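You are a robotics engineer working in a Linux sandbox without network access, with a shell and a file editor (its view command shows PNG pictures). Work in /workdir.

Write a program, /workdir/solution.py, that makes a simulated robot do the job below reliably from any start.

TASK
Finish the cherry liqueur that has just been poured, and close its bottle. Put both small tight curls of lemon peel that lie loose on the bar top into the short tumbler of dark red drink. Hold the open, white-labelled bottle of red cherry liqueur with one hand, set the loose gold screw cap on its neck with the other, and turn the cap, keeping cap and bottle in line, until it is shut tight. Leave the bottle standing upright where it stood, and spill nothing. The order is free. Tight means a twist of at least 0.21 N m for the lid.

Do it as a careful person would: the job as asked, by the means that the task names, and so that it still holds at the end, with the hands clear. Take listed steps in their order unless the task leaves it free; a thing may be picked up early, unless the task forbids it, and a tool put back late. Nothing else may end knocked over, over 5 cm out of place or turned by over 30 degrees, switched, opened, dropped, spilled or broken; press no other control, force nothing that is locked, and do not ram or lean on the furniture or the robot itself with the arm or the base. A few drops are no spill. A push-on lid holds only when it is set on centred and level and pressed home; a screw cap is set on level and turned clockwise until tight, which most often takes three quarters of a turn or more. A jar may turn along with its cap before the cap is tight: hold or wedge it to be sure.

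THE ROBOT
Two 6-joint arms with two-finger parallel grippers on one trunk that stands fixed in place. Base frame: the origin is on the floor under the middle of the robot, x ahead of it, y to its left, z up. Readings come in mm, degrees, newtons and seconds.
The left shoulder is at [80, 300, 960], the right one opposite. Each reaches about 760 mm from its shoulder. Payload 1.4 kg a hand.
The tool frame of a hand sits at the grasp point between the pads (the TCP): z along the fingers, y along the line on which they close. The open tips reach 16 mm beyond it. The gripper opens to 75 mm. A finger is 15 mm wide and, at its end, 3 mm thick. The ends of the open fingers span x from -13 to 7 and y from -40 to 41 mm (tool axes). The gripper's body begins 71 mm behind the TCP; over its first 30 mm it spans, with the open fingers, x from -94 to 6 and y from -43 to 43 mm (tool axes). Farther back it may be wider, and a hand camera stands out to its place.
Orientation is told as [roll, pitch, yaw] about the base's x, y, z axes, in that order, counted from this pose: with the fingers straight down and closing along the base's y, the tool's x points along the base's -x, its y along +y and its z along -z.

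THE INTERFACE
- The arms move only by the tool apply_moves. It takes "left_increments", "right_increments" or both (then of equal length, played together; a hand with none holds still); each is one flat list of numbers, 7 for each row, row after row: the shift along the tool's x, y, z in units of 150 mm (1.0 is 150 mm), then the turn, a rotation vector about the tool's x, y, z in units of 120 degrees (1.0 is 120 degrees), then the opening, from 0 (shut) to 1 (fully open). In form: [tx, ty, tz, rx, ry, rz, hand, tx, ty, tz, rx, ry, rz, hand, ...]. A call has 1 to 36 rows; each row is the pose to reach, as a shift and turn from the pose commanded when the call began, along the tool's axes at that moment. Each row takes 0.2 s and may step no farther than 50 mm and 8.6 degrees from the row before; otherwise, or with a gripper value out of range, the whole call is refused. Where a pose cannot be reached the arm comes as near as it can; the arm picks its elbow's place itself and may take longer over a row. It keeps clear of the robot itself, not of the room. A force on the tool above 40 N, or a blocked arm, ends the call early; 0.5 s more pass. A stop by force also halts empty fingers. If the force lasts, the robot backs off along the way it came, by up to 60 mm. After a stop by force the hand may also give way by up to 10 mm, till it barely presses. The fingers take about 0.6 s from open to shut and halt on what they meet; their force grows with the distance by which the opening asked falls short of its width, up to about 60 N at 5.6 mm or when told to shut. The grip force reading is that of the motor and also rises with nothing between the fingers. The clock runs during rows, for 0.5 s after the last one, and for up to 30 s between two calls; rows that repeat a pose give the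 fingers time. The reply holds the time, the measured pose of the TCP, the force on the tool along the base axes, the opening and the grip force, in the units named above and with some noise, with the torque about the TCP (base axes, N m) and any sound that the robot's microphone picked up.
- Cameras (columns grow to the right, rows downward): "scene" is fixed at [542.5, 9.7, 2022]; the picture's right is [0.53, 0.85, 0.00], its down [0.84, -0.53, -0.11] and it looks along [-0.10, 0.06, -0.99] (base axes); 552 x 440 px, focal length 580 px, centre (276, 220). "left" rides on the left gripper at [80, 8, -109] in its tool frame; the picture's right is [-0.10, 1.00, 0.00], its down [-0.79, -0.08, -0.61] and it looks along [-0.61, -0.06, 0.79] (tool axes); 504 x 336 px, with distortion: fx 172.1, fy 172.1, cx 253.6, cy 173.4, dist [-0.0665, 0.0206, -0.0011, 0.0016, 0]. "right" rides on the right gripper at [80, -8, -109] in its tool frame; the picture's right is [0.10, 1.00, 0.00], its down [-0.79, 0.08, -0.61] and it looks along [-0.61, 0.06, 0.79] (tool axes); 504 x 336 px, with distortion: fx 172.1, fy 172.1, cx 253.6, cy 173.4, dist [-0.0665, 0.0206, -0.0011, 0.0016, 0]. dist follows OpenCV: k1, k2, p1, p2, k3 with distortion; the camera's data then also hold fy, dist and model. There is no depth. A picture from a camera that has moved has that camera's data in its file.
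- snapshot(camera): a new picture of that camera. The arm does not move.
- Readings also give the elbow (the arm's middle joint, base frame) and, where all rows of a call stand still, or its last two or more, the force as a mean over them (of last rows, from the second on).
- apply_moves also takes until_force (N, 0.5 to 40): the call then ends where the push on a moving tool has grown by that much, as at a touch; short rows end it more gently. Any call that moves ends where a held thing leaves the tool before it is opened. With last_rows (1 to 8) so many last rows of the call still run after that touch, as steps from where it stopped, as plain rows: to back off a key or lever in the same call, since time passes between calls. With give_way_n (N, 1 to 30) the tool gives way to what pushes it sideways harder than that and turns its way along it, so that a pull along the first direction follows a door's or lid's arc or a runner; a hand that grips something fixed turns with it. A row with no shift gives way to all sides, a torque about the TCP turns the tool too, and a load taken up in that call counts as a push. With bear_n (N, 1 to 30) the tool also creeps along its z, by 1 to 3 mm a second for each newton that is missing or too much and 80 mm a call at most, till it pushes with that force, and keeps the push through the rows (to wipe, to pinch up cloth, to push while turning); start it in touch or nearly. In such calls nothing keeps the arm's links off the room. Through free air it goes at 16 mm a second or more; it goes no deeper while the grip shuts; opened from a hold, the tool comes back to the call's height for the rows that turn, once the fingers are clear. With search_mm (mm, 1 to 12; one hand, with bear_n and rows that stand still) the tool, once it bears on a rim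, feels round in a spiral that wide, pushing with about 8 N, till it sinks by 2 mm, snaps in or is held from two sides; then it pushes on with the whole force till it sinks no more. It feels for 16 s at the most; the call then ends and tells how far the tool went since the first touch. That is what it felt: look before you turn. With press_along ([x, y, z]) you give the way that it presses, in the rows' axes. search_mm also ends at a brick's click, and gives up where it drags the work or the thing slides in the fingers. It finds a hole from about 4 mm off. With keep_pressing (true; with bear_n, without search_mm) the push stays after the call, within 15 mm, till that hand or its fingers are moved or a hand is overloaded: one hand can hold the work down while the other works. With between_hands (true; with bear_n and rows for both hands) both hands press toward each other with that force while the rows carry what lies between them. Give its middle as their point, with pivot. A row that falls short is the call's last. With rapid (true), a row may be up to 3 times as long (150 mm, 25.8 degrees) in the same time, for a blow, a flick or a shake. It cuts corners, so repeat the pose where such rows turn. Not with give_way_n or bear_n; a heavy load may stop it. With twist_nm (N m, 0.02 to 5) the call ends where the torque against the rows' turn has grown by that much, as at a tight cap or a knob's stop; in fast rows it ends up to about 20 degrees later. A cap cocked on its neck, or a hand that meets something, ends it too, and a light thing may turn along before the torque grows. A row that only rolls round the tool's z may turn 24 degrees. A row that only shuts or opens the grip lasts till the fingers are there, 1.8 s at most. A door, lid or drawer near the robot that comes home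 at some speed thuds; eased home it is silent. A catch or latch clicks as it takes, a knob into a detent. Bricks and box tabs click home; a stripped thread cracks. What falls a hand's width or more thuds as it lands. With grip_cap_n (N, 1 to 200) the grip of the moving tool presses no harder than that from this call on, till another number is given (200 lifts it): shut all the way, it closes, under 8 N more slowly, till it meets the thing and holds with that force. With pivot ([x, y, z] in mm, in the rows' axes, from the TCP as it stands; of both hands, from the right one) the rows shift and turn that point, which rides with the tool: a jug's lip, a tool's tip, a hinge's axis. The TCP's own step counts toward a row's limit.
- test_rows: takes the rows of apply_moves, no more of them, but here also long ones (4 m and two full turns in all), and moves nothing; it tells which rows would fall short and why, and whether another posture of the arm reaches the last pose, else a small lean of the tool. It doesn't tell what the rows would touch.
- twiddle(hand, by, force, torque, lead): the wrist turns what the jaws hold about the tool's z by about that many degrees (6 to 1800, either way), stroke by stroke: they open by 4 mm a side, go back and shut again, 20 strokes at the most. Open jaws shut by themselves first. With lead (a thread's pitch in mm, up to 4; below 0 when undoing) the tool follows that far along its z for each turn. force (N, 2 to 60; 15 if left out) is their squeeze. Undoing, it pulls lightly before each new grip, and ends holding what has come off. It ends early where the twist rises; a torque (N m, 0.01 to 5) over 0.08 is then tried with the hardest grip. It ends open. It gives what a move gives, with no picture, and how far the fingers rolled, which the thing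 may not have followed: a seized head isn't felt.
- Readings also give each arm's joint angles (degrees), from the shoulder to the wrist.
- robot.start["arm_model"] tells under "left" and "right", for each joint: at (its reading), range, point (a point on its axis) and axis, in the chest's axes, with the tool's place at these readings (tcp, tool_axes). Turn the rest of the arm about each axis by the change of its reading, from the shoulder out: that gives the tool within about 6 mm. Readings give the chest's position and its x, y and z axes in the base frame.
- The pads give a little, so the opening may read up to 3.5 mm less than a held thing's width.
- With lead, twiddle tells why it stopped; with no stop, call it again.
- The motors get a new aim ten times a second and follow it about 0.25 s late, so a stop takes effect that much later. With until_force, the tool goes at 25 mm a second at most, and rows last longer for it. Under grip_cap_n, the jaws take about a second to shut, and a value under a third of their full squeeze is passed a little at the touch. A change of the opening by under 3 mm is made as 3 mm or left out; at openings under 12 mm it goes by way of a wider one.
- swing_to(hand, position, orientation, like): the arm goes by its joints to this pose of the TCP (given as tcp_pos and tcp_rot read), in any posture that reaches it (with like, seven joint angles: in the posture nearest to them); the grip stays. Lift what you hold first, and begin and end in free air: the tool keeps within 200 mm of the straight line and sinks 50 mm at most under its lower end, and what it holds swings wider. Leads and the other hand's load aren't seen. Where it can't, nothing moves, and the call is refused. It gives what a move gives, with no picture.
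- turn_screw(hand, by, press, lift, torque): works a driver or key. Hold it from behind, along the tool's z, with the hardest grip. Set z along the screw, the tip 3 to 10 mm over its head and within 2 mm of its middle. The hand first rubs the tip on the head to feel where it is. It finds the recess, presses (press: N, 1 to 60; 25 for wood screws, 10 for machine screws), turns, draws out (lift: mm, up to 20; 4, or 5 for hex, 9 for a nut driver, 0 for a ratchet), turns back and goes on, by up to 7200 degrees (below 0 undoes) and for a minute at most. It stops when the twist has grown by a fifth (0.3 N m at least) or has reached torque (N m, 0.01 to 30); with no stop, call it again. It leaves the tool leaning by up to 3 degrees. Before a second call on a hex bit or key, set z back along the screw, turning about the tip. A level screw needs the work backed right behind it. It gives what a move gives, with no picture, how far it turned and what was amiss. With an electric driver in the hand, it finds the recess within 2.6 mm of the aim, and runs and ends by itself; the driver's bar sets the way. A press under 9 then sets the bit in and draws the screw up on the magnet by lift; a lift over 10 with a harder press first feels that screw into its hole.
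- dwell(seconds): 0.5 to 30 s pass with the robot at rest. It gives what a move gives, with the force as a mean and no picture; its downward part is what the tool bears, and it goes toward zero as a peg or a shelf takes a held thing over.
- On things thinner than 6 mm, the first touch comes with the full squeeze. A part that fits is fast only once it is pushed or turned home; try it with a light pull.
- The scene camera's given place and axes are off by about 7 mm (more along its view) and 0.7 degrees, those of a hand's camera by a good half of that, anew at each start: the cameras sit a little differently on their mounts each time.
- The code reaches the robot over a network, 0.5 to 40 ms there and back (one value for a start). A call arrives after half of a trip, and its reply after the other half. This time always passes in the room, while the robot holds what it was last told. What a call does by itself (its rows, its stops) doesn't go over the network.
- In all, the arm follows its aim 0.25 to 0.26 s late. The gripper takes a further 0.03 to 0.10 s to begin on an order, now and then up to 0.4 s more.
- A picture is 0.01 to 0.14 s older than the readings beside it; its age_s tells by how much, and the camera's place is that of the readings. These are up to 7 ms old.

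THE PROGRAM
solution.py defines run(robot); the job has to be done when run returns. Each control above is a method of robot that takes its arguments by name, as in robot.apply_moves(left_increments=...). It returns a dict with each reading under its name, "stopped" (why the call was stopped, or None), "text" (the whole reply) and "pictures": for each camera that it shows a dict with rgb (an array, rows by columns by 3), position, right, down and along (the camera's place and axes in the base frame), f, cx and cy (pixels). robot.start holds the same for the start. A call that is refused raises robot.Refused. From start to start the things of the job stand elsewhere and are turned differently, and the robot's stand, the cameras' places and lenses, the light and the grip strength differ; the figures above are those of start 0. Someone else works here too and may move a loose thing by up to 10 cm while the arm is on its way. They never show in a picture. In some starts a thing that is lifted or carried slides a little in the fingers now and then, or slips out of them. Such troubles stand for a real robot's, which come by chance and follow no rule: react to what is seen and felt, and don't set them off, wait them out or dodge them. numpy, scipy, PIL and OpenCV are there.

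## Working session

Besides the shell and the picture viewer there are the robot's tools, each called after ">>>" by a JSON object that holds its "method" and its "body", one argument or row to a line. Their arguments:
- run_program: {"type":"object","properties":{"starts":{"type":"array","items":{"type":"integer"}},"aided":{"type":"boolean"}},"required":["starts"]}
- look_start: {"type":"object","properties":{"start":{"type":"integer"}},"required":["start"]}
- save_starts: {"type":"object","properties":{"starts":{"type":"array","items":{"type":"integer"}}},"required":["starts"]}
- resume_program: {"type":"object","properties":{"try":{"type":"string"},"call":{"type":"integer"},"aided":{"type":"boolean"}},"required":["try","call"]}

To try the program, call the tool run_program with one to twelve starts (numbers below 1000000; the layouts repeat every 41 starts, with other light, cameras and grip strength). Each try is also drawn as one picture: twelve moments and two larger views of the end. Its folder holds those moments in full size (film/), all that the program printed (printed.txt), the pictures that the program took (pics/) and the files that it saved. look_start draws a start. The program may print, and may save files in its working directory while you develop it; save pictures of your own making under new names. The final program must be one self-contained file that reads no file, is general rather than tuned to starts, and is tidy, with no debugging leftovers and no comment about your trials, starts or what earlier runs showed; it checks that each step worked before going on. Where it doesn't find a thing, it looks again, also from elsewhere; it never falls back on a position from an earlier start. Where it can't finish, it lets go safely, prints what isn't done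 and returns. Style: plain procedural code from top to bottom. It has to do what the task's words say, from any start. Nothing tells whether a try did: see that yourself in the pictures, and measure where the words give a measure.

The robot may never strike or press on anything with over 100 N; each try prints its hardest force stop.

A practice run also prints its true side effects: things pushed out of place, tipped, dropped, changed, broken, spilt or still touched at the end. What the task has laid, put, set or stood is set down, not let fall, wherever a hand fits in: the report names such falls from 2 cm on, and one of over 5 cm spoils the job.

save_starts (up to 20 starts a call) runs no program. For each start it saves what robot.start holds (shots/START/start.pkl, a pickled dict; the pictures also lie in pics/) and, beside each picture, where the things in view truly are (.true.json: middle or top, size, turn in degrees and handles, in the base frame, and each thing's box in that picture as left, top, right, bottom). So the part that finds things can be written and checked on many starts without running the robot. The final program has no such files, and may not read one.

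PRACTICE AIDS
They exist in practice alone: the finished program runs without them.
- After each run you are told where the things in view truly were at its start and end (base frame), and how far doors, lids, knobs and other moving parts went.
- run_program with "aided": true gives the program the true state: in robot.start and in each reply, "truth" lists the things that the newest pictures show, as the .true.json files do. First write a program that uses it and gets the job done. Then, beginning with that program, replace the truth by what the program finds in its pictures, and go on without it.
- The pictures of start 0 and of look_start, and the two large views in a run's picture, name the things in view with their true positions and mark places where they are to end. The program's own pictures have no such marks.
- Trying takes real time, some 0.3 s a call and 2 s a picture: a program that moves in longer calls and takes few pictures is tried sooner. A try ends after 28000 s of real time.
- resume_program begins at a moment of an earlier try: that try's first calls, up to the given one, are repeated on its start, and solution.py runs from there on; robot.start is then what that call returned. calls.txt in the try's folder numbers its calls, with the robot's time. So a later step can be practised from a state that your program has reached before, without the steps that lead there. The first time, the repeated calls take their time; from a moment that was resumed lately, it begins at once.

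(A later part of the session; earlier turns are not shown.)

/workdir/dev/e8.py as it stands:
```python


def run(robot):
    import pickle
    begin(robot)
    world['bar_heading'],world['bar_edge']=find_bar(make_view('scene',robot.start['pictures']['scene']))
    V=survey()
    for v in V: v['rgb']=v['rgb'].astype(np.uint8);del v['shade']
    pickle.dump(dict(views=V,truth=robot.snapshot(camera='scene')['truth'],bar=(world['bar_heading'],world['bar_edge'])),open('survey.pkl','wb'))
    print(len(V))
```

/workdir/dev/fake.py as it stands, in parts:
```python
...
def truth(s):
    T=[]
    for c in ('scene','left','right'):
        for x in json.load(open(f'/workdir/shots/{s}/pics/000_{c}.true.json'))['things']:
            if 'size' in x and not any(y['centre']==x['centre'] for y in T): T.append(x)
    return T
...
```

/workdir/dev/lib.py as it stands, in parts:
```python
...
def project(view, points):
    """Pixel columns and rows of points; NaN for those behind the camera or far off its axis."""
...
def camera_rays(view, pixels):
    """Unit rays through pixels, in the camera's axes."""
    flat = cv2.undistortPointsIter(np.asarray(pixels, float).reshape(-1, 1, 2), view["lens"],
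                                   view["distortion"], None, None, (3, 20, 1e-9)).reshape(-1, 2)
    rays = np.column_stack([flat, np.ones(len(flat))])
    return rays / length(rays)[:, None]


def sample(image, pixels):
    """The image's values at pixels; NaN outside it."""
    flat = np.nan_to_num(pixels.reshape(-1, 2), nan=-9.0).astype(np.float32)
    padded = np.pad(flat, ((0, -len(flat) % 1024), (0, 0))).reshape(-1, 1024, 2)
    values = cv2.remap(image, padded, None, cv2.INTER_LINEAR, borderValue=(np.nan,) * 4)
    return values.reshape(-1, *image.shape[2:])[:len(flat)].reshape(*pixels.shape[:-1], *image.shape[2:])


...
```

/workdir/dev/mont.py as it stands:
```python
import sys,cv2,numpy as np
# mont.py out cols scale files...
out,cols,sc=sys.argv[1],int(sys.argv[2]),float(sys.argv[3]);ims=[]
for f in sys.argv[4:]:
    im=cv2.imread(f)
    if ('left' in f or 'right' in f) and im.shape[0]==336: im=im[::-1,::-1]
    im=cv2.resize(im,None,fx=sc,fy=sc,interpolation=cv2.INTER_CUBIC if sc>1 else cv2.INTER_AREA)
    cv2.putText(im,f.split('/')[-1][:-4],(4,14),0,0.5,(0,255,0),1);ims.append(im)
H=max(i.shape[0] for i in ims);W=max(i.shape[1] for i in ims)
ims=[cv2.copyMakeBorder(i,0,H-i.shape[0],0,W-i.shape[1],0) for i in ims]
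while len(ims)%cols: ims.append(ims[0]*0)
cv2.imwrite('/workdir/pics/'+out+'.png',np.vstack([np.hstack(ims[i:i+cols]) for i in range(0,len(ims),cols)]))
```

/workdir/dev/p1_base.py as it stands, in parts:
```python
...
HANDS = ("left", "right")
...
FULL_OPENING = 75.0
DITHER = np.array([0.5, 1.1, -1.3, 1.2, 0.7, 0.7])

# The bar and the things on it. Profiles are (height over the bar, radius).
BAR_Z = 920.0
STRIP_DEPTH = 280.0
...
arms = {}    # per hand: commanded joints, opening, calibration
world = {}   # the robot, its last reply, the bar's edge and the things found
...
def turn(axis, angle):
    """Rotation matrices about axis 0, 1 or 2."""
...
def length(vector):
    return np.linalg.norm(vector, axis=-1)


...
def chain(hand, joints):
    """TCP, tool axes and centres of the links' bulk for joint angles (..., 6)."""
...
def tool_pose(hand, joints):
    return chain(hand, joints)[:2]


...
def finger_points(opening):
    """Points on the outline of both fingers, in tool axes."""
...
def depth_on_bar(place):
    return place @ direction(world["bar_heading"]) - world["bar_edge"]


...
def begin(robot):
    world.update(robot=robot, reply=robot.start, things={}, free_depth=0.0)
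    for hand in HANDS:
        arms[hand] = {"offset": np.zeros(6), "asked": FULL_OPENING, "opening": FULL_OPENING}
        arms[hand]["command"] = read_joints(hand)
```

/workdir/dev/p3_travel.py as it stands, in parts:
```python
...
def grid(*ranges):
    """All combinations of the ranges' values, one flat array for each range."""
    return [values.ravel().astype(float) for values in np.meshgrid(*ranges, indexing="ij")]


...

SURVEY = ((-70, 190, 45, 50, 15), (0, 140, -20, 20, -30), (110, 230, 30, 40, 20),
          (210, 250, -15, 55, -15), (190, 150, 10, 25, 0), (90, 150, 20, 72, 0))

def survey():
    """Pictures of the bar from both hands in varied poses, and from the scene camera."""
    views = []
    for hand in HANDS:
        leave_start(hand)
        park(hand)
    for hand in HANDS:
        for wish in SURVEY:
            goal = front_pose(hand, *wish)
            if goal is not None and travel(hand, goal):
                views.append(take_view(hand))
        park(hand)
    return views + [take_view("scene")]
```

```bash
cd /workdir/dev; ls ../runs/014_start0/pics | head -30; python3 mont.py a 4 0.95 $(ls ../runs/014_start0/pics/*.png | grep -v 000_ | head -12)
```

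```text
000_left.json
000_left.png
000_right.json
000_right.png
000_scene.json
000_scene.png
009_left.json
009_left.png
012_left.json
012_left.png
014_left.json
014_left.png
016_left.json
016_left.png
019_left.json
019_left.png
021_left.json
021_left.png
025_right.json
025_right.png
027_right.json
027_right.png
029_right.json
029_right.png
032_right.json
032_right.png
034_right.json
034_right.png
036_right.json
036_right.png
```

View /workdir/pics/a.png

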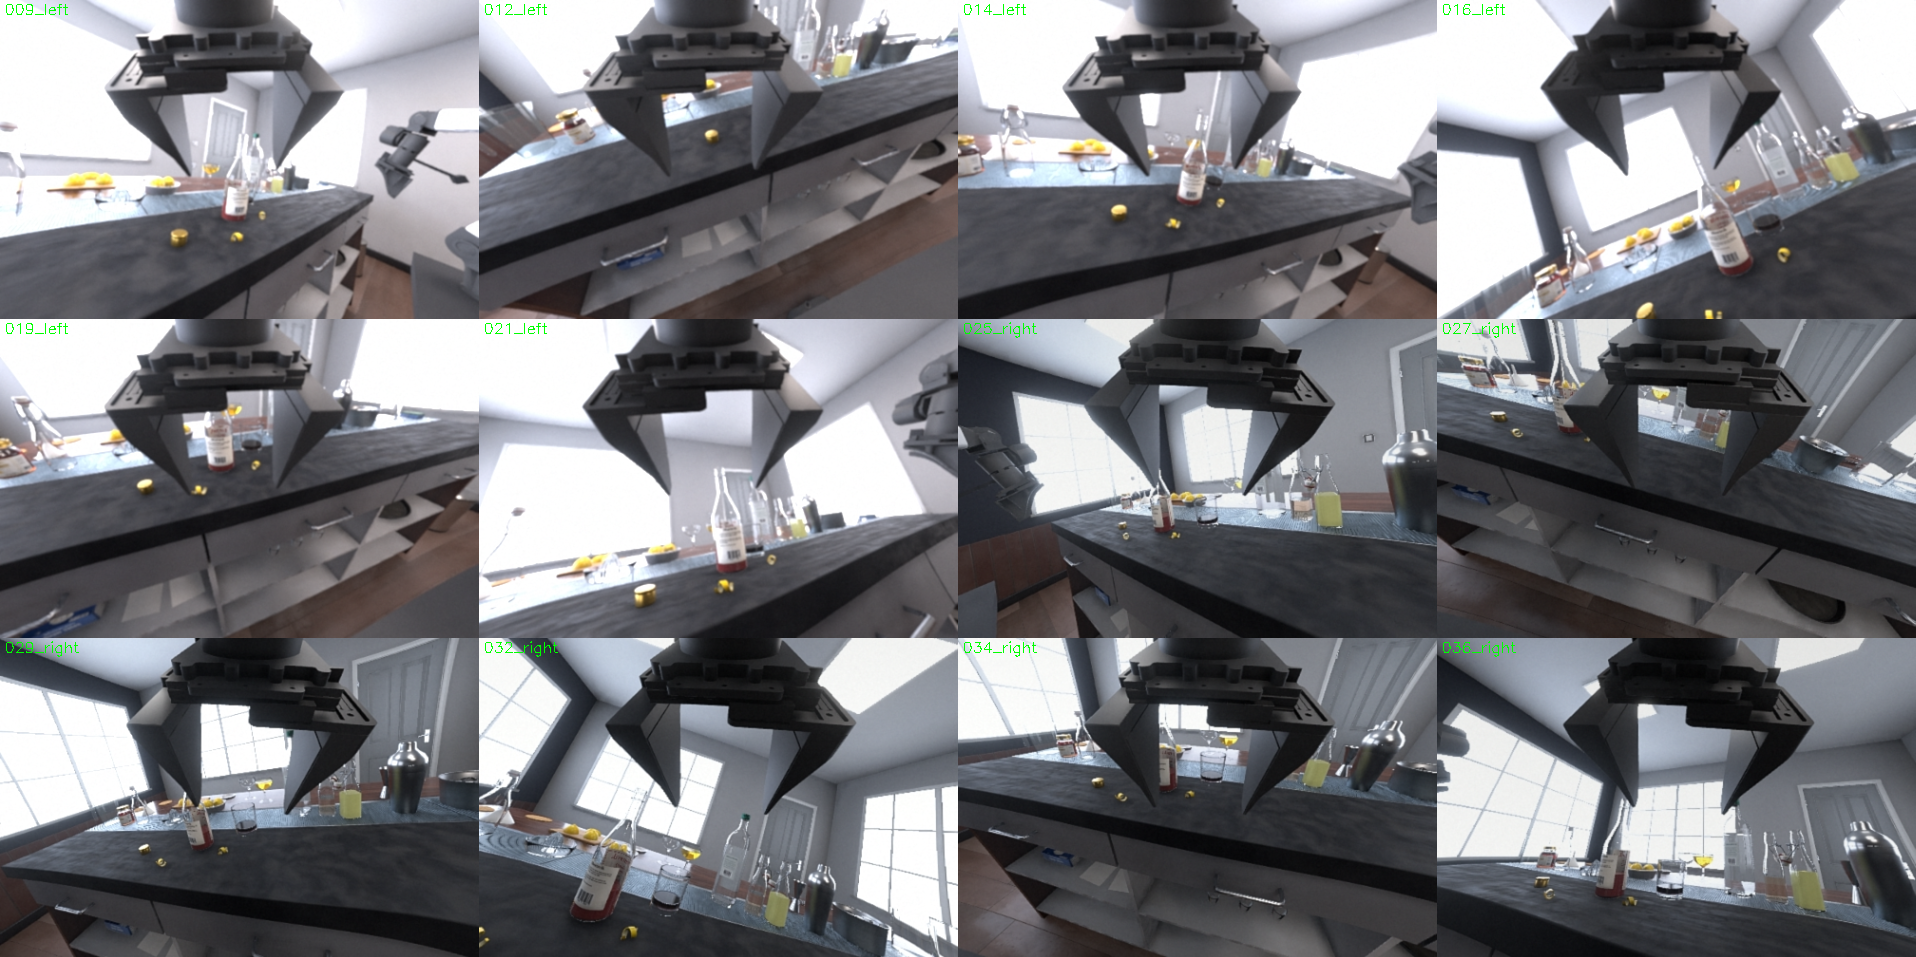

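View /workdir/runs/014_start25/film.png

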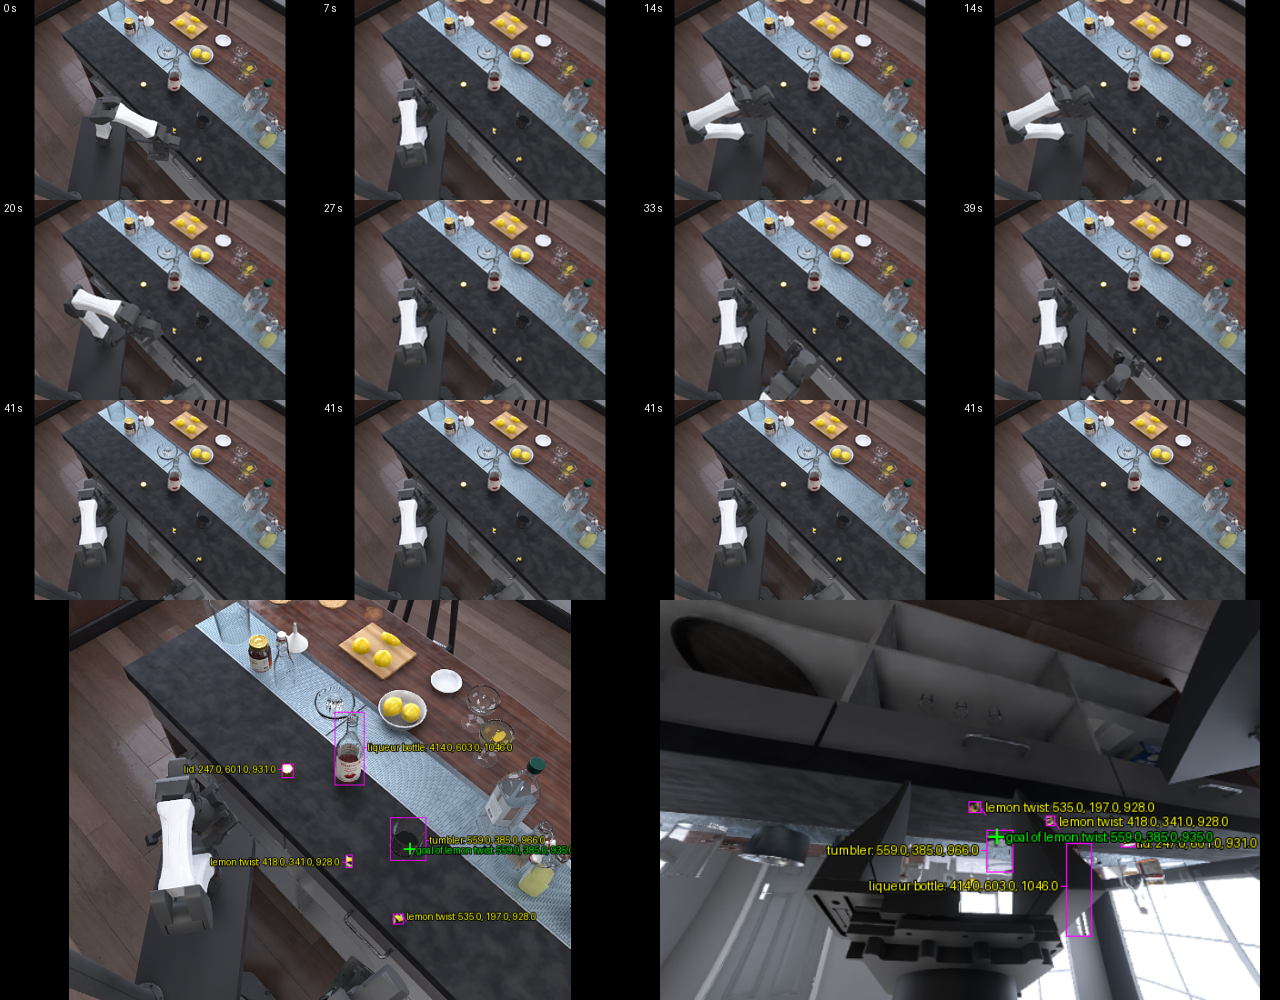

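```bash
cd /workdir/dev; python3 - <<'EOF'
import re
s=open('p3_travel.py').read()
i=s.index('SURVEY = ');j=s.index('def survey')
s=s[:i]+'''SURVEY = ((-70, 190, 45, 50, 15), (0, 150, -15, 25, -30), (130, 290, 30, 38, 15),
          (210, 250, -15, 45, -20), (200, 150, 15, 40, 0), (90, 150, 20, 70, 0))


'''+s[j:]
open('p3_travel.py','w').write(s)
EOF
cat p1_base.py p2_camera.py p3_travel.py e8.py > ../solution.py
```

```text
(no output)
```

>>> {"method": "run_program", "body": {
  "starts": [1,2,3,4,5,6,7,8,9,10,11,12],
  "aided": true
}}

```text
start 1: the program ran to its end; ended at 36 s after 34 calls; force stops 0; side effects: none; picture: runs/015_start1/film.png
truly, at the start (base frame, mm): lemon twist middle [571.0, -168.0, 928.0], turned -95.0 degrees; tumbler middle [740.0, -7.0, 966.0], turned 16.0 degrees; lemon twist middle [542.0, -75.0, 928.0], turned -40.0 degrees; liqueur bottle middle [668.0, 123.0, 1046.0], turned -35.0 degrees; lid middle [600.0, 300.0, 931.0], turned 90.0 degrees; middle bar drawer middle [653.0, -150.0, 771.0], slid to 0.0 (shut 0.0, open 320.0); left bar drawer middle [653.0, 540.0, 771.0], slid to 0.0 (shut 0.0, open 320.0); lemon juice bottle middle [820.0, -356.0, 1014.0], turned 100.0 degrees; lemon juice bottle stopper middle [821.0, -320.0, 1029.0], turned to -157.3 degrees (shut 0.0, open 180.0)
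truly, at the end (base frame, mm): lemon twist middle [571.0, -168.0, 928.0], turned -95.0 degrees; tumbler middle [740.0, -7.0, 966.0], turned 16.0 degrees; lemon twist middle [542.0, -75.0, 928.0], turned -40.0 degrees; liqueur bottle middle [668.0, 123.0, 1046.0], turned -35.0 degrees; lid middle [600.0, 300.0, 931.0], turned 90.0 degrees
truly, parts that move: middle bar drawer slides from 0 (shut) to 320 (open) mm: 0 at the start, 0 to 0 on the way, 0 at the end; left bar drawer slides from 0 (shut) to 320 (open) mm: 0 at the start, 0 to 0 on the way, 0 at the end; lemon juice bottle stopper turns from 0 (shut) to 180 (open) degrees: -157.3 at the start, -157.3 to -157.3 on the way, -157.3 at the end
13

start 2: the program ran to its end; ended at 35 s after 34 calls; force stops 0; side effects: none; picture: runs/015_start2/film.png
truly, at the start (base frame, mm): lemon twist middle [595.0, -90.0, 928.0], turned 52.0 degrees; tumbler middle [676.0, 70.0, 966.0], turned -16.0 degrees; lemon twist middle [534.0, -1.0, 928.0], turned 50.0 degrees; liqueur bottle middle [519.0, 116.0, 1046.0], turned -9.0 degrees; lid middle [600.0, 300.0, 931.0], turned 90.0 degrees; middle bar drawer middle [653.0, -150.0, 771.0], slid to 0.0 (shut 0.0, open 320.0); left bar drawer middle [653.0, 540.0, 771.0], slid to 0.0 (shut 0.0, open 320.0); lemon juice bottle middle [820.0, -356.0, 1014.0], turned 100.0 degrees
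truly, at the end (base frame, mm): lemon twist middle [595.0, -90.0, 928.0], turned 52.0 degrees; tumbler middle [676.0, 70.0, 966.0], turned -16.0 degrees; lemon twist middle [534.0, -1.0, 928.0], turned 50.0 degrees; liqueur bottle middle [519.0, 116.0, 1046.0], turned -9.0 degrees; lid middle [600.0, 300.0, 931.0], turned 90.0 degrees
truly, parts that move: middle bar drawer slides from 0 (shut) to 320 (open) mm: 0 at the start, 0 to 0 on the way, 0 at the end; left bar drawer slides from 0 (shut) to 320 (open) mm: 0 at the start, 0 to 0 on the way, 0 at the end
13

start 3: the program ran to its end; ended at 34 s after 34 calls; force stops 0; side effects: none; picture: runs/015_start3/film.png
truly, at the start (base frame, mm): lemon twist middle [613.0, -75.0, 928.0], turned -78.0 degrees; tumbler middle [757.0, -111.0, 966.0], turned -93.0 degrees; lemon twist middle [624.0, 25.0, 928.0], turned 52.0 degrees; liqueur bottle middle [747.0, 94.0, 1046.0], turned 125.0 degrees; lid middle [650.0, 200.0, 931.0], turned 90.0 degrees; middle bar drawer middle [703.0, -250.0, 771.0], slid to 0.0 (shut 0.0, open 320.0); left bar drawer middle [703.0, 440.0, 771.0], slid to 0.0 (shut 0.0, open 320.0)
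truly, at the end (base frame, mm): lemon twist middle [613.0, -75.0, 928.0], turned -78.0 degrees; tumbler middle [757.0, -111.0, 966.0], turned -93.0 degrees; lemon twist middle [624.0, 25.0, 928.0], turned 52.0 degrees; liqueur bottle middle [747.0, 94.0, 1046.0], turned 125.0 degrees; lid middle [650.0, 200.0, 931.0], turned 90.0 degrees
truly, parts that move: middle bar drawer slides from 0 (shut) to 320 (open) mm: 0 at the start, 0 to 0 on the way, 0 at the end; left bar drawer slides from 0 (shut) to 320 (open) mm: 0 at the start, 0 to 0 on the way, 0 at the end
13

start 4: the program ran to its end; ended at 37 s after 34 calls; force stops 0; side effects: none; picture: runs/015_start4/film.png
truly, at the start (base frame, mm): lemon twist middle [593.0, -254.0, 928.0], turned -56.0 degrees; tumbler middle [428.0, -237.0, 966.0], turned 171.0 degrees; lemon twist middle [525.0, -149.0, 928.0], turned -46.0 degrees; liqueur bottle middle [427.0, -37.0, 1046.0], turned 87.0 degrees; lid middle [500.0, 150.0, 931.0], turned 90.0 degrees; left bar drawer middle [553.0, 390.0, 771.0], slid to 0.0 (shut 0.0, open 320.0); middle bar drawer middle [553.0, -300.0, 771.0], slid to 0.0 (shut 0.0, open 320.0)
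truly, at the end (base frame, mm): lemon twist middle [593.0, -254.0, 928.0], turned -56.0 degrees; tumbler middle [428.0, -237.0, 966.0], turned 171.0 degrees; lemon twist middle [525.0, -149.0, 928.0], turned -46.0 degrees; liqueur bottle middle [427.0, -37.0, 1046.0], turned 87.0 degrees; lid middle [500.0, 150.0, 931.0], turned 90.0 degrees; middle bar drawer middle [553.0, -300.0, 771.0], slid to 0.0 (shut 0.0, open 320.0); left bar drawer middle [553.0, 390.0, 771.0], slid to 0.0 (shut 0.0, open 320.0)
truly, parts that move: left bar drawer slides from 0 (shut) to 320 (open) mm: 0 at the start, 0 to 0 on the way, 0 at the end; middle bar drawer slides from 0 (shut) to 320 (open) mm: 0 at the start, 0 to 0 on the way, 0 at the end
13

start 5: the program ran to its end; ended at 38 s after 34 calls; force stops 0; side effects: none; picture: runs/015_start5/film.png
truly, at the start (base frame, mm): lemon twist middle [493.0, -255.0, 928.0], turned -5.0 degrees; tumbler middle [493.0, -92.0, 966.0], turned -132.0 degrees; lemon twist middle [546.0, 1.0, 928.0], turned -39.0 degrees; liqueur bottle middle [668.0, 7.0, 1046.0], turned 86.0 degrees; lid middle [500.0, 250.0, 931.0], turned 90.0 degrees; middle bar drawer middle [553.0, -200.0, 771.0], slid to 0.0 (shut 0.0, open 320.0); left bar drawer middle [553.0, 490.0, 771.0], slid to 0.0 (shut 0.0, open 320.0); lemon juice bottle middle [720.0, -406.0, 1014.0], turned 100.0 degrees; lemon juice bottle stopper middle [721.0, -370.0, 1029.0], turned to -157.3 degrees (shut 0.0, open 180.0)
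truly, at the end (base frame, mm): lemon twist middle [493.0, -255.0, 928.0], turned -5.0 degrees; tumbler middle [493.0, -92.0, 966.0], turned -132.0 degrees; lemon twist middle [546.0, 1.0, 928.0], turned -39.0 degrees; liqueur bottle middle [668.0, 7.0, 1046.0], turned 86.0 degrees; lid middle [500.0, 250.0, 931.0], turned 90.0 degrees; left bar drawer middle [553.0, 490.0, 771.0], slid to 0.0 (shut 0.0, open 320.0)
truly, parts that move: middle bar drawer slides from 0 (shut) to 320 (open) mm: 0 at the start, 0 to 0 on the way, 0 at the end; left bar drawer slides from 0 (shut) to 320 (open) mm: 0 at the start, 0 to 0 on the way, 0 at the end; lemon juice bottle stopper turns from 0 (shut) to 180 (open) degrees: -157.3 at the start, -157.3 to -157.3 on the way, -157.3 at the end; lemon juice bottle lever turns from 0 (shut) to 135 (open) degrees: 24.3 at the start, 24.3 to 24.3 on the way, 24.3 at the end; lemon juice bottle bail turns from 0 (shut) to 170 (open) degrees: 168.1 at the start, 168.1 to 168.1 on the way, 168.1 at the end
13

start 6: the program ran to its end; ended at 34 s after 34 calls; force stops 0; side effects: none; picture: runs/015_start6/film.png
truly, at the start (base frame, mm): lemon twist middle [660.0, -199.0, 928.0], turned 117.0 degrees; tumbler middle [527.0, -108.0, 966.0], turned -19.0 degrees; lemon twist middle [603.0, 60.0, 928.0], turned -57.0 degrees; liqueur bottle middle [533.0, 129.0, 1046.0], turned 54.0 degrees; lid middle [600.0, 300.0, 931.0], turned 90.0 degrees; middle bar drawer middle [653.0, -150.0, 771.0], slid to 0.0 (shut 0.0, open 320.0); left bar drawer middle [653.0, 540.0, 771.0], slid to 0.0 (shut 0.0, open 320.0); lemon juice bottle middle [820.0, -356.0, 1014.0], turned 100.0 degrees; lemon juice bottle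 stopper middle [821.0, -320.0, 1029.0], turned to -157.3 degrees (shut 0.0, open 180.0)
truly, at the end (base frame, mm): lemon twist middle [660.0, -199.0, 928.0], turned 117.0 degrees; tumbler middle [527.0, -108.0, 966.0], turned -19.0 degrees; lemon twist middle [603.0, 60.0, 928.0], turned -57.0 degrees; liqueur bottle middle [533.0, 129.0, 1046.0], turned 54.0 degrees; lid middle [600.0, 300.0, 931.0], turned 90.0 degrees
truly, parts that move: middle bar drawer slides from 0 (shut) to 320 (open) mm: 0 at the start, 0 to 0 on the way, 0 at the end; left bar drawer slides from 0 (shut) to 320 (open) mm: 0 at the start, 0 to 0 on the way, 0 at the end; lemon juice bottle stopper turns from 0 (shut) to 180 (open) degrees: -157.3 at the start, -157.3 to -157.3 on the way, -157.3 at the end; empty swing-top bottle lever turns from 0 (shut) to 135 (open) degrees: -0 at the start, -0 to -0 on the way, -0 at the end; lemon juice bottle lever turns from 0 (shut) to 135 (open) degrees: 24.3 at the start, 24.3 to 24.3 on the way, 24.3 at the end; lemon juice bottle bail turns from 0 (shut) to 170 (open) degrees: 168.1 at the start, 168.1 to 168.1 on the way, 168.1 at the end
13

start 7: the program ran to its end; ended at 36 s after 34 calls; force stops 0; side effects: none; picture: runs/015_start7/film.png
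truly, at the start (base frame, mm): lemon twist middle [548.0, -127.0, 928.0], turned 32.0 degrees; tumbler middle [700.0, -89.0, 966.0], turned 99.0 degrees; lemon twist middle [516.0, -28.0, 928.0], turned 48.0 degrees; liqueur bottle middle [577.0, 19.0, 1046.0], turned 158.0 degrees; lid middle [600.0, 250.0, 931.0], turned 90.0 degrees; middle bar drawer middle [653.0, -200.0, 771.0], slid to 0.0 (shut 0.0, open 320.0); left bar drawer middle [653.0, 490.0, 771.0], slid to 0.0 (shut 0.0, open 320.0)
truly, at the end (base frame, mm): lemon twist middle [548.0, -127.0, 928.0], turned 32.0 degrees; tumbler middle [700.0, -89.0, 966.0], turned 99.0 degrees; lemon twist middle [516.0, -28.0, 928.0], turned 48.0 degrees; liqueur bottle middle [577.0, 19.0, 1046.0], turned 158.0 degrees; lid middle [600.0, 250.0, 931.0], turned 90.0 degrees
truly, parts that move: middle bar drawer slides from 0 (shut) to 320 (open) mm: 0 at the start, 0 to 0 on the way, 0 at the end; left bar drawer slides from 0 (shut) to 320 (open) mm: 0 at the start, 0 to 0 on the way, 0 at the end; empty swing-top bottle lever turns from 0 (shut) to 135 (open) degrees: -0 at the start, -0 to -0 on the way, -0 at the end; empty swing-top bottle stopper turns from 0 (shut) to 180 (open) degrees: 0 at the start, 0 to 0 on the way, 0 at the end; empty swing-top bottle bail turns from 0 (shut) to 170 (open) degrees: -0 at the start, -0 to -0 on the way, -0 at the end
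13

start 8: the program ran to its end; ended at 36 s after 34 calls; force stops 0; side effects: none; picture: runs/015_start8/film.png
truly, at the start (base frame, mm): lemon twist middle [491.0, -16.0, 928.0], turned -35.0 degrees; tumbler middle [644.0, -48.0, 966.0], turned -39.0 degrees; lemon twist middle [595.0, 55.0, 928.0], turned 155.0 degrees; liqueur bottle middle [549.0, 200.0, 1046.0], turned 12.0 degrees; lid middle [550.0, 300.0, 931.0], turned 90.0 degrees; middle bar drawer middle [603.0, -150.0, 771.0], slid to 0.0 (shut 0.0, open 320.0); left bar drawer middle [603.0, 540.0, 771.0], slid to 0.0 (shut 0.0, open 320.0)
truly, at the end (base frame, mm): lemon twist middle [491.0, -16.0, 928.0], turned -35.0 degrees; tumbler middle [644.0, -48.0, 966.0], turned -39.0 degrees; lemon twist middle [595.0, 55.0, 928.0], turned 155.0 degrees; liqueur bottle middle [549.0, 200.0, 1046.0], turned 12.0 degrees; lid middle [550.0, 300.0, 931.0], turned 90.0 degrees
truly, parts that move: middle bar drawer slides from 0 (shut) to 320 (open) mm: 0 at the start, 0 to 0 on the way, 0 at the end; left bar drawer slides from 0 (shut) to 320 (open) mm: 0 at the start, 0 to 0 on the way, 0 at the end
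13

start 9: the program ran to its end; ended at 35 s after 34 calls; force stops 0; side effects: none; picture: runs/015_start9/film.png
truly, at the start (base frame, mm): lemon twist middle [555.0, -192.0, 928.0], turned -159.0 degrees; tumbler middle [691.0, -87.0, 966.0], turned 139.0 degrees; lemon twist middle [557.0, 5.0, 928.0], turned -22.0 degrees; liqueur bottle middle [520.0, 168.0, 1046.0], turned -142.0 degrees; lid middle [600.0, 250.0, 931.0], turned 90.0 degrees; middle bar drawer middle [653.0, -200.0, 771.0], slid to 0.0 (shut 0.0, open 320.0); left bar drawer middle [653.0, 490.0, 771.0], slid to 0.0 (shut 0.0, open 320.0); lemon juice bottle middle [820.0, -406.0, 1014.0], turned 100.0 degrees
truly, at the end (base frame, mm): lemon twist middle [555.0, -192.0, 928.0], turned -159.0 degrees; tumbler middle [691.0, -87.0, 966.0], turned 139.0 degrees; lemon twist middle [557.0, 5.0, 928.0], turned -22.0 degrees; liqueur bottle middle [520.0, 168.0, 1046.0], turned -142.0 degrees; lid middle [600.0, 250.0, 931.0], turned 90.0 degrees; left bar drawer middle [653.0, 490.0, 771.0], slid to 0.0 (shut 0.0, open 320.0)
truly, parts that move: middle bar drawer slides from 0 (shut) to 320 (open) mm: 0 at the start, 0 to 0 on the way, 0 at the end; left bar drawer slides from 0 (shut) to 320 (open) mm: 0 at the start, 0 to 0 on the way, 0 at the end; lemon juice bottle lever turns from 0 (shut) to 135 (open) degrees: 24.3 at the start, 24.3 to 24.3 on the way, 24.3 at the end; lemon juice bottle bail turns from 0 (shut) to 170 (open) degrees: 168.1 at the start, 168.1 to 168.1 on the way, 168.1 at the end; lemon juice bottle stopper turns from 0 (shut) to 180 (open) degrees: -157.3 at the start, -157.3 to -157.3 on the way, -157.3 at the end
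13

start 10: the program ran to its end; ended at 34 s after 34 calls; force stops 0; side effects: none; picture: runs/015_start10/film.png
truly, at the start (base frame, mm): lemon twist middle [692.0, -269.0, 928.0], turned -20.0 degrees; tumbler middle [688.0, -22.0, 966.0], turned -49.0 degrees; lemon twist middle [602.0, 40.0, 928.0], turned 142.0 degrees; liqueur bottle middle [770.0, 158.0, 1046.0], turned 162.0 degrees; lid middle [650.0, 300.0, 931.0], turned 90.0 degrees; middle bar drawer middle [703.0, -150.0, 771.0], slid to 0.0 (shut 0.0, open 320.0); left bar drawer middle [703.0, 540.0, 771.0], slid to 0.0 (shut 0.0, open 320.0)
truly, at the end (base frame, mm): lemon twist middle [692.0, -269.0, 928.0], turned -20.0 degrees; tumbler middle [688.0, -22.0, 966.0], turned -49.0 degrees; lemon twist middle [602.0, 40.0, 928.0], turned 142.0 degrees; liqueur bottle middle [770.0, 158.0, 1046.0], turned 162.0 degrees; lid middle [650.0, 300.0, 931.0], turned 90.0 degrees
truly, parts that move: middle bar drawer slides from 0 (shut) to 320 (open) mm: 0 at the start, 0 to 0 on the way, 0 at the end; left bar drawer slides from 0 (shut) to 320 (open) mm: 0 at the start, 0 to 0 on the way, 0 at the end; lemon juice bottle stopper turns from 0 (shut) to 180 (open) degrees: -157.3 at the start, -157.3 to -157.3 on the way, -157.3 at the end; lemon juice bottle bail turns from 0 (shut) to 170 (open) degrees: 168.1 at the start, 168.1 to 168.1 on the way, 168.1 at the end; lemon juice bottle lever turns from 0 (shut) to 135 (open) degrees: 24.3 at the start, 24.3 to 24.3 on the way, 24.3 at the end
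13

start 11: the program ran to its end; ended at 35 s after 34 calls; force stops 0; side effects: none; picture: runs/015_start11/film.png
truly, at the start (base frame, mm): lemon twist middle [642.0, -239.0, 928.0], turned 3.0 degrees; tumbler middle [747.0, -104.0, 966.0], turned 75.0 degrees; lemon twist middle [583.0, 139.0, 928.0], turned -112.0 degrees; liqueur bottle middle [742.0, 233.0, 1046.0], turned 33.0 degrees; lid middle [600.0, 300.0, 931.0], turned 90.0 degrees; middle bar drawer middle [653.0, -150.0, 771.0], slid to 0.0 (shut 0.0, open 320.0); left bar drawer middle [653.0, 540.0, 771.0], slid to 0.0 (shut 0.0, open 320.0); lemon juice bottle middle [820.0, -356.0, 1014.0], turned 100.0 degrees; lemon juice bottle stopper middle [821.0, -320.0, 1029.0], turned to -157.3 degrees (shut 0.0, open 180.0)
truly, at the end (base frame, mm): lemon twist middle [642.0, -239.0, 928.0], turned 3.0 degrees; tumbler middle [747.0, -104.0, 966.0], turned 75.0 degrees; lemon twist middle [583.0, 139.0, 928.0], turned -112.0 degrees; liqueur bottle middle [742.0, 233.0, 1046.0], turned 33.0 degrees; lid middle [600.0, 300.0, 931.0], turned 90.0 degrees
truly, parts that move: middle bar drawer slides from 0 (shut) to 320 (open) mm: 0 at the start, 0 to 0 on the way, 0 at the end; left bar drawer slides from 0 (shut) to 320 (open) mm: 0 at the start, 0 to 0 on the way, 0 at the end; lemon juice bottle stopper turns from 0 (shut) to 180 (open) degrees: -157.3 at the start, -157.3 to -157.3 on the way, -157.3 at the end
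13

start 12: the program ran to its end; ended at 35 s after 34 calls; force stops 0; side effects: none; picture: runs/015_start12/film.png
truly, at the start (base frame, mm): lemon twist middle [496.0, -204.0, 928.0], turned 67.0 degrees; tumbler middle [676.0, -103.0, 966.0], turned 159.0 degrees; lemon twist middle [606.0, 0.0, 928.0], turned 98.0 degrees; liqueur bottle middle [536.0, 177.0, 1046.0], turned -95.0 degrees; lid middle [550.0, 300.0, 931.0], turned 90.0 degrees; middle bar drawer middle [603.0, -150.0, 771.0], slid to 0.0 (shut 0.0, open 320.0); left bar drawer middle [603.0, 540.0, 771.0], slid to 0.0 (shut 0.0, open 320.0)
truly, at the end (base frame, mm): lemon twist middle [496.0, -204.0, 928.0], turned 67.0 degrees; tumbler middle [676.0, -103.0, 966.0], turned 159.0 degrees; lemon twist middle [606.0, 0.0, 928.0], turned 98.0 degrees; liqueur bottle middle [536.0, 177.0, 1046.0], turned -95.0 degrees; lid middle [550.0, 300.0, 931.0], turned 90.0 degrees; left bar drawer middle [603.0, 540.0, 771.0], slid to 0.0 (shut 0.0, open 320.0)
truly, parts that move: middle bar drawer slides from 0 (shut) to 320 (open) mm: 0 at the start, 0 to 0 on the way, 0 at the end; left bar drawer slides from 0 (shut) to 320 (open) mm: 0 at the start, 0 to 0 on the way, 0 at the end; empty swing-top bottle lever turns from 0 (shut) to 135 (open) degrees: -0 at the start, -0 to -0 on the way, -0 at the end; empty swing-top bottle stopper turns from 0 (shut) to 180 (open) degrees: 0 at the start, 0 to 0 on the way, 0 at the end; empty swing-top bottle bail turns from 0 (shut) to 170 (open) degrees: -0 at the start, -0 to -0 on the way, -0 at the end; lemon juice bottle stopper turns from 0 (shut) to 180 (open) degrees: -157.3 at the start, -157.3 to -157.3 on the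 way, -157.3 at the end; lemon juice bottle lever turns from 0 (shut) to 135 (open) degrees: 24.3 at the start, 24.3 to 24.3 on the way, 24.3 at the end; lemon juice bottle bail turns from 0 (shut) to 170 (open) degrees: 168.1 at the start, 168.1 to 168.1 on the way, 168.1 at the end
13
```

```bash
cd /workdir/dev; cat > p4_calib.py <<'EOF'


# --------------------------------------------------------------- calibration

def camera_pose(view, offset, slip):
    """Place and axes of a view's camera, given its arm's joint offsets and its slip on the mount."""
    place, axes = view["given"]
    if view["camera"] in HANDS:
        joints = view["arms"][view["camera"]]
        (read, true), (read_axes, true_axes) = tool_pose(view["camera"], np.array([joints, joints + offset]))
        change = true_axes @ read_axes.T
        place, axes = true + change @ (place - read), axes @ change.T
    return place + slip[:3] @ axes, Rotation.from_rotvec(slip[3:], degrees=True).as_matrix() @ axes


def correct(view):
    offset = arms[view["camera"]]["offset"] if view["camera"] in HANDS else None
    view["place"], view["axes"] = camera_pose(view, offset, world["slips"][view["camera"]])


def unhidden(view):
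    """Mask of the pixels that the robot's arms do not cover."""
    mask = np.ones(view["shade"].shape, np.uint8)
    for hand in HANDS:
        joints = view["arms"][hand] + arms[hand]["offset"]
        place, axes, bulk = chain(hand, joints)
        fingers = finger_points(view["openings"][hand])
        body = np.column_stack(grid((-94, 6), (-45, 45), (-62, -101, -125)))
        for part in (fingers[fingers[:, 1] < 0], fingers[fingers[:, 1] > 0], body):
            outline = project(view, place + part @ axes.T)
            outline = outline[np.isfinite(outline).all(1)].astype(np.int32)
            if len(outline) > 2:
                cv2.fillConvexPoly(mask, cv2.convexHull(outline), 0)
        if hand != view["camera"]:
            centres = np.vstack([bulk, place + axes @ [-44, 0, -125]])
            for centre, pixel in zip(centres, project(view, centres)):
                if np.isfinite(pixel).all():
                    radius = 45 * view["lens"][0, 0] / ((centre - view["place"]) @ view["axes"][2])
                    cv2.circle(mask, pixel.astype(int).tolist(), int(radius), 0, -1)
    return cv2.erode(mask, np.ones((9, 9))) > 0


def straight_edges(view):
    """For each straight edge in the view, the normal of its plane and its length in pixels."""
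    grey = (255 * (view["rgb"].mean(-1) / 255) ** 0.7).astype(np.uint8)
    ends = cv2.createLineSegmentDetector(cv2.LSD_REFINE_STD).detect(grey)[0]
    ends = np.zeros((0, 2, 2)) if ends is None else ends.reshape(-1, 2, 2)
    sizes = length(ends[:, 0] - ends[:, 1])
    keep = (sizes > 14) & (sample(view["seen"].astype(np.float32), ends.mean(1)) > 0.9)
    if not keep.any():
        return np.zeros((0, 3)), np.zeros(0)
    normals = np.cross(camera_rays(view, ends[keep, 0]), camera_rays(view, ends[keep, 1]))
    return normals / length(normals)[:, None], sizes[keep]


def calibrate(views, marks, widths):
    """Fit joint offsets, camera slips, the bar's heading and the places of marks to the views.

    The room's straight edges run along, across or upright to the bar; marks are yellow things on it.
    widths are the outlier limits of the successive rounds. Returns the marks' places.
    """
    cameras = HANDS + ("scene",)
    spread = np.concatenate([JOINT_SPREAD, JOINT_SPREAD, SLIP_SPREAD, SLIP_SPREAD, 1.8 * SLIP_SPREAD,
                             np.full(1 + 2 * len(marks), 500.0)])
    state = np.concatenate([arms[hand]["offset"] for hand in HANDS] + [world["slips"][c] for c in cameras]
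                           + [[world["bar_heading"]], marks[:, :2].ravel()])
    expected = np.concatenate([np.zeros(30), state[30:]])

    def misfit(view, values, pairing=None):
        index = cameras.index(view["camera"])
        place, axes = camera_pose(view, values[6 * index:][:6], values[12 + 6 * index:][:6])
        normals, sizes = view["edges"]
        slants = np.degrees(normals @ axes @ turn(2, values[30]))
        places = np.column_stack([values[31:].reshape(-1, 2), marks[:, 2]])
        misses = project({**view, "place": place, "axes": axes}, places)[:, None] - view["blobs"][:, :2]
        if pairing is None:
            near = length(misses) * length(places - place)[:, None] / view["lens"][0, 0] < 25
            pairing = np.abs(slants).argmin(1), near & (near.sum(1, keepdims=True) == 1)
        slants = slants[np.arange(len(slants)), pairing[0]] / np.hypot(0.4, 16 / sizes)
        return np.concatenate([slants, misses[pairing[1]].ravel()]), pairing

    for width in widths:
        normal, pull = np.diag(spread ** -2), (expected - state) / spread ** 2
        for view in views:
            errors, pairing = misfit(view, state)
            index = cameras.index(view["camera"])
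            used = np.r_[6 * index:6 * index + 6 * (index < 2), 12 + 6 * index:18 + 6 * index, 30:len(state)]
            slopes = np.column_stack([(misfit(view, state + step, pairing)[0] - errors) / 0.01
                                      for step in 0.01 * np.eye(len(state))[used]])
            weighted = np.nan_to_num(slopes.T) / (1 + (errors / width) ** 2) ** 2
            normal[np.ix_(used, used)] += weighted @ np.nan_to_num(slopes)
            pull[used] -= weighted @ errors
        state = state + np.linalg.solve(normal, pull)
    for index, hand in enumerate(HANDS):
        arms[hand]["offset"] = state[6 * index:6 * index + 6]
    world["slips"] = dict(zip(cameras, state[12:30].reshape(3, 6)))
    world["bar_heading"] = state[30]
    for view in views:
        correct(view)
    return np.column_stack([state[31:].reshape(-1, 2), marks[:, 2]])


def on_plane(view, pixels, height):
    """Where the rays through pixels meet the level at this height over the bar."""
    rays = camera_rays(view, pixels) @ view["axes"]
    return view["place"] + rays * (BAR_Z + height - view["place"][2]) / np.minimum(rays[:, 2:], -1e-3)


def yellowness(view):
    red, green, blue = np.moveaxis(view["rgb"], -1, 0)
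    yellow = np.minimum(red, 1.25 * green) - blue
    return np.where((yellow > 0.25 * red) & (green > 0.6 * red), yellow, 0).astype(np.float32)


def yellow_blobs(view):
    """Column, row, width and height of each yellow patch that is wholly in sight."""
    mask = cv2.morphologyEx((yellowness(view) > 16).astype(np.uint8), cv2.MORPH_CLOSE, np.ones((3, 3)))
    _, labels, boxes, _ = cv2.connectedComponentsWithStats(mask)
    hidden = cv2.dilate(np.pad(~view["seen"][1:-1, 1:-1], 1, constant_values=True).astype(np.uint8), None)
    whole = (boxes[:, 4] > 8) & ~np.isin(np.arange(len(boxes)), labels[hidden > 0])
    return np.column_stack([boxes[whole, :2] + (boxes[whole, 2:4] - 1) / 2, boxes[whole, 2:4]])
EOF
python3 - <<'EOF'
s=open('p1_base.py').read()
s=s.replace("DITHER = np.array([0.5, 1.1, -1.3, 1.2, 0.7, 0.7])\n","DITHER = np.array([0.5, 1.1, -1.3, 1.2, 0.7, 0.7])\nJOINT_SPREAD = np.array([0.4, 0.6, 0.6, 1.5, 1.2, 2.5])\nSLIP_SPREAD = np.array([2.3, 2.3, 2.3, 0.25, 0.25, 0.25])\n")
s=s.replace("things={}, free_depth=0.0)","things={}, free_depth=0.0,\n                 slips={camera: np.zeros(6) for camera in HANDS + (\"scene\",)})")
open('p1_base.py','w').write(s)
EOF
cat p1_base.py p2_camera.py p3_travel.py p4_calib.py > lib.py
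cat > data.py <<'EOF'
from lib import *
import lib,pickle,glob,time,sys
from fake import truth
np.set_printoptions(suppress=True,precision=1,linewidth=220)
def load(f):
    d=pickle.load(open(f,'rb'));s=int(f.split('start')[1].split('/')[0])
    class R: start=pickle.load(open(f'/workdir/shots/{s%41}/start.pkl','rb'))
    begin(R);world['bar_heading'],world['bar_edge']=d['bar']
    for v in d['views']:
        v['rgb']=v['rgb'].astype(np.float32);v['shade']=np.log(v['rgb'].mean(-1)+12)
        v.setdefault('given',(v['place'],v['axes']));v.setdefault('openings',{'left':75,'right':75})
        v['place'],v['axes']=v['given']
        v['seen']=unhidden(v);v['edges']=straight_edges(v);v['blobs']=yellow_blobs(v)
    T={}
    for x in d['truth']+truth(s%41):
        n={'liqueur bottle':'bottle','tumbler':'tumbler','lid':'cap','lemon twist':'curl'}.get(x['name'])
        if n and not any(length(np.array(x['centre'])-y[:3])<3 for y in T.get(n,[])): T.setdefault(n,[]).append(np.array(x['centre']+[x['yaw']]))
    return s,d['views'],T
FILES=sorted(glob.glob('/workdir/runs/*/survey.pkl'))
def save(name,im): cv2.imwrite('/workdir/pics/'+name+'.png',np.clip(im,0,255).astype(np.uint8)[...,::-1] if im.ndim==3 else np.clip(im,0,255).astype(np.uint8))
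EOF
cat > t9.py <<'EOF'
from data import *
for f in FILES:
    s,V,T=load(f);t=time.time()
    calibrate(V,np.zeros((0,3)),(8,6,4,3,2))
    M=np.array(T['cap']+T['curl'])[:,:3]
    m=calibrate(V,M+[3,3,0],(6,4,3,2,2))
    print(s,'%.1fs'%(time.time()-t),arms['left']['offset'],arms['right']['offset'],world['slips']['left'][:3],world['slips']['right'][:3],world['slips']['scene'][:3],'%.2f'%world['bar_heading'],(m-M)[:,:2].ravel())
    if s==1:
        ims=[]
        for v in V[:12]:
            im=v['rgb'].copy();im[~v['seen']]=im[~v['seen']]*0.6+[0,0,90]
            for b in v['blobs']: cv2.rectangle(im,(b[:2]-b[2:]/2-1).astype(int),(b[:2]+b[2:]/2+1).astype(int),(255,0,0))
            ims.append(im[::-1,::-1])
        save('a',np.vstack([np.hstack(ims[i:i+4]) for i in (0,4,8)]))
EOF
python3 t9.py
```

```text
0 0.3s [-0.7  0.2  0.3  0.9 -3.2 -3.2] [-0.3  0.3 -0.3 -0.3 -0.8  1.4] [0.7 0.3 0.9] [-0.2 -0.8  1.4] [-0.9 -0.6 -1. ] -0.01 [ 4.5  1.2  5.9 -2.3  4.5 -1.1]
19 0.4s [ 0.1 -0.6  0.3 -4.3 -0.8  5.3] [-0.5  0.4 -0.  -0.9 -1.3 -0.7] [-0.1 -2.7 -1.9] [-2.4  1.4 -2.1] [-0.4  3.3  1.3] -0.10 [ 9.2 -2.2  9.6 -2.  11.9  2.7]
25 0.3s [-0.  -0.3  0.   0.8  0.2 -1.2] [-0.2  0.7  0.3  0.4 -0.3  1.1] [ 0.1 -4.4  2.1] [-0.2  2.  -0.8] [ 2.3  0.8 -0.2] 45.08 [-0.1  9.9  2.1  3.7  0.1  3.5]
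1 0.4s [-0.4  0.7  0.2  1.7 -1.1 -2.6] [ 0.2  0.3 -0.6 -0.3  1.2 -2.8] [ 0.5  0.8 -0. ] [0.4 1.  0.6] [ 0.4  2.7 -0. ] -0.06 [ 1.5 -1.6 -1.5 -0.9 -0.9 -1.8]
10 0.4s [0.6 0.  0.1 0.9 1.1 0.9] [-0.7  0.4  0.2  2.8 -1.1 -2.3] [-2.5 -0.6 -3.3] [-0.3  6.6  3. ] [-0.1 -1.2  0.5] -0.35 [-4.1 -4.2 -5.7 -3.  -5.6 -2.6]
11 0.3s [-0.4  0.4  0.5  1.8  0.7 -0.1] [-0.   0.1 -0.2 -0.7 -1.6  0.9] [ 0.8 -2.   2.6] [-1.1 -1.5 -1.4] [ 0.3 -1.  -1.6] 0.63 [-4.1  7.2  1.   9.1 -3.8  5.4]
12 0.4s [ 0.5 -0.2  0.  -2.3  0.9 -0.4] [-0.6  1.   0.2  1.8 -0.4 -2.1] [-0.  -2.4 -2.7] [-2.5  1.2  2.5] [1.8 2.1 0.3] -0.43 [ 7.2 -3.4  3.7 -3.2  5.  -4.7]
2 0.4s [-0.5  0.5  0.3 -0.5  0.4  2.2] [-0.2  0.3 -0.1 -3.6 -1.   4. ] [ 1.1 -1.2  1.8] [ 0.5 -3.3 -2.5] [-4.8  0.2 -0.2] 0.49 [ 7.3  5.7 10.9  1.7  9.9  1.6]
3 0.4s [ 0.4  0.1 -0.2 -2.2 -0.9 -1. ] [-0.5  0.6 -0.4  0.8  0.8  1.3] [-2.4 -1.8 -4. ] [0.1 5.1 4.1] [ 1.  -6.2  0.9] -0.65 [ 6.4 -4.2  2.3 -2.5  4.6 -2.6]
4 0.3s [ 0.5 -0.4 -0.3 -3.3  1.5 -2.6] [-0.1  1.1 -0.1  0.7 -0.9 -1.7] [-3.7 -0.5 -2. ] [2.  3.5 3.8] [-2.7  3.4 -0.9] 0.24 [ 8.   4.8 12.5  1.4  9.1  3.3]
5 0.3s [ 0.6 -0.2 -0.  -2.   1.5  0.2] [-0.4  0.5  0.3  0.  -0.1  0.4] [-0.2 -1.5 -5.3] [-1.1  0.8  2.9] [-3.  -0.4 -0.2] -0.28 [10.2 -1.2 11.9 -0.  13.7 -0.3]
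6 0.4s [-0.8  0.4 -0.2 -2.1 -4.5  2.1] [-0.6  0.6 -0.1 -0.4  0.  -3.7] [ 0.3  0.1 -4.7] [-0.2  3.3 -0.3] [-4.9 -5.   1. ] -0.32 [13.6 -9.6 12.  -5.2 13.  -5.6]
7 0.4s [ 0.4 -0.3  0.6  0.4  0.1  2.3] [-0.6  0.5  0.4  3.9  0.3 -0.1] [-0.7 -4.  -3.1] [-2.3  2.2  4.8] [-1.5  1.3  1.4] -0.56 [-4.5 -1.9 -6.5 -1.1 -6.4  0.5]
8 0.4s [ 0.1 -0.2 -0.5 -1.2  2.4  2.5] [-0.   0.2  0.2 -0.6 -0.4  2.3] [-1.4  2.4  1.9] [ 1.1  1.2 -1.3] [2.2 0.3 0.9] 0.30 [3.8 3.3 6.2 3.8 8.4 3.4]
9 0.4s [ 0.1 -0.1 -0.2 -0.6  2.   2.1] [-0.7  0.3 -0.1  0.9 -3.3 -3.8] [-3.   2.   2.8] [0.9 1.5 2.2] [-1.   1.3  1.1] 0.27 [3.9 6.5 3.8 6.7 2.2 5.6]
```

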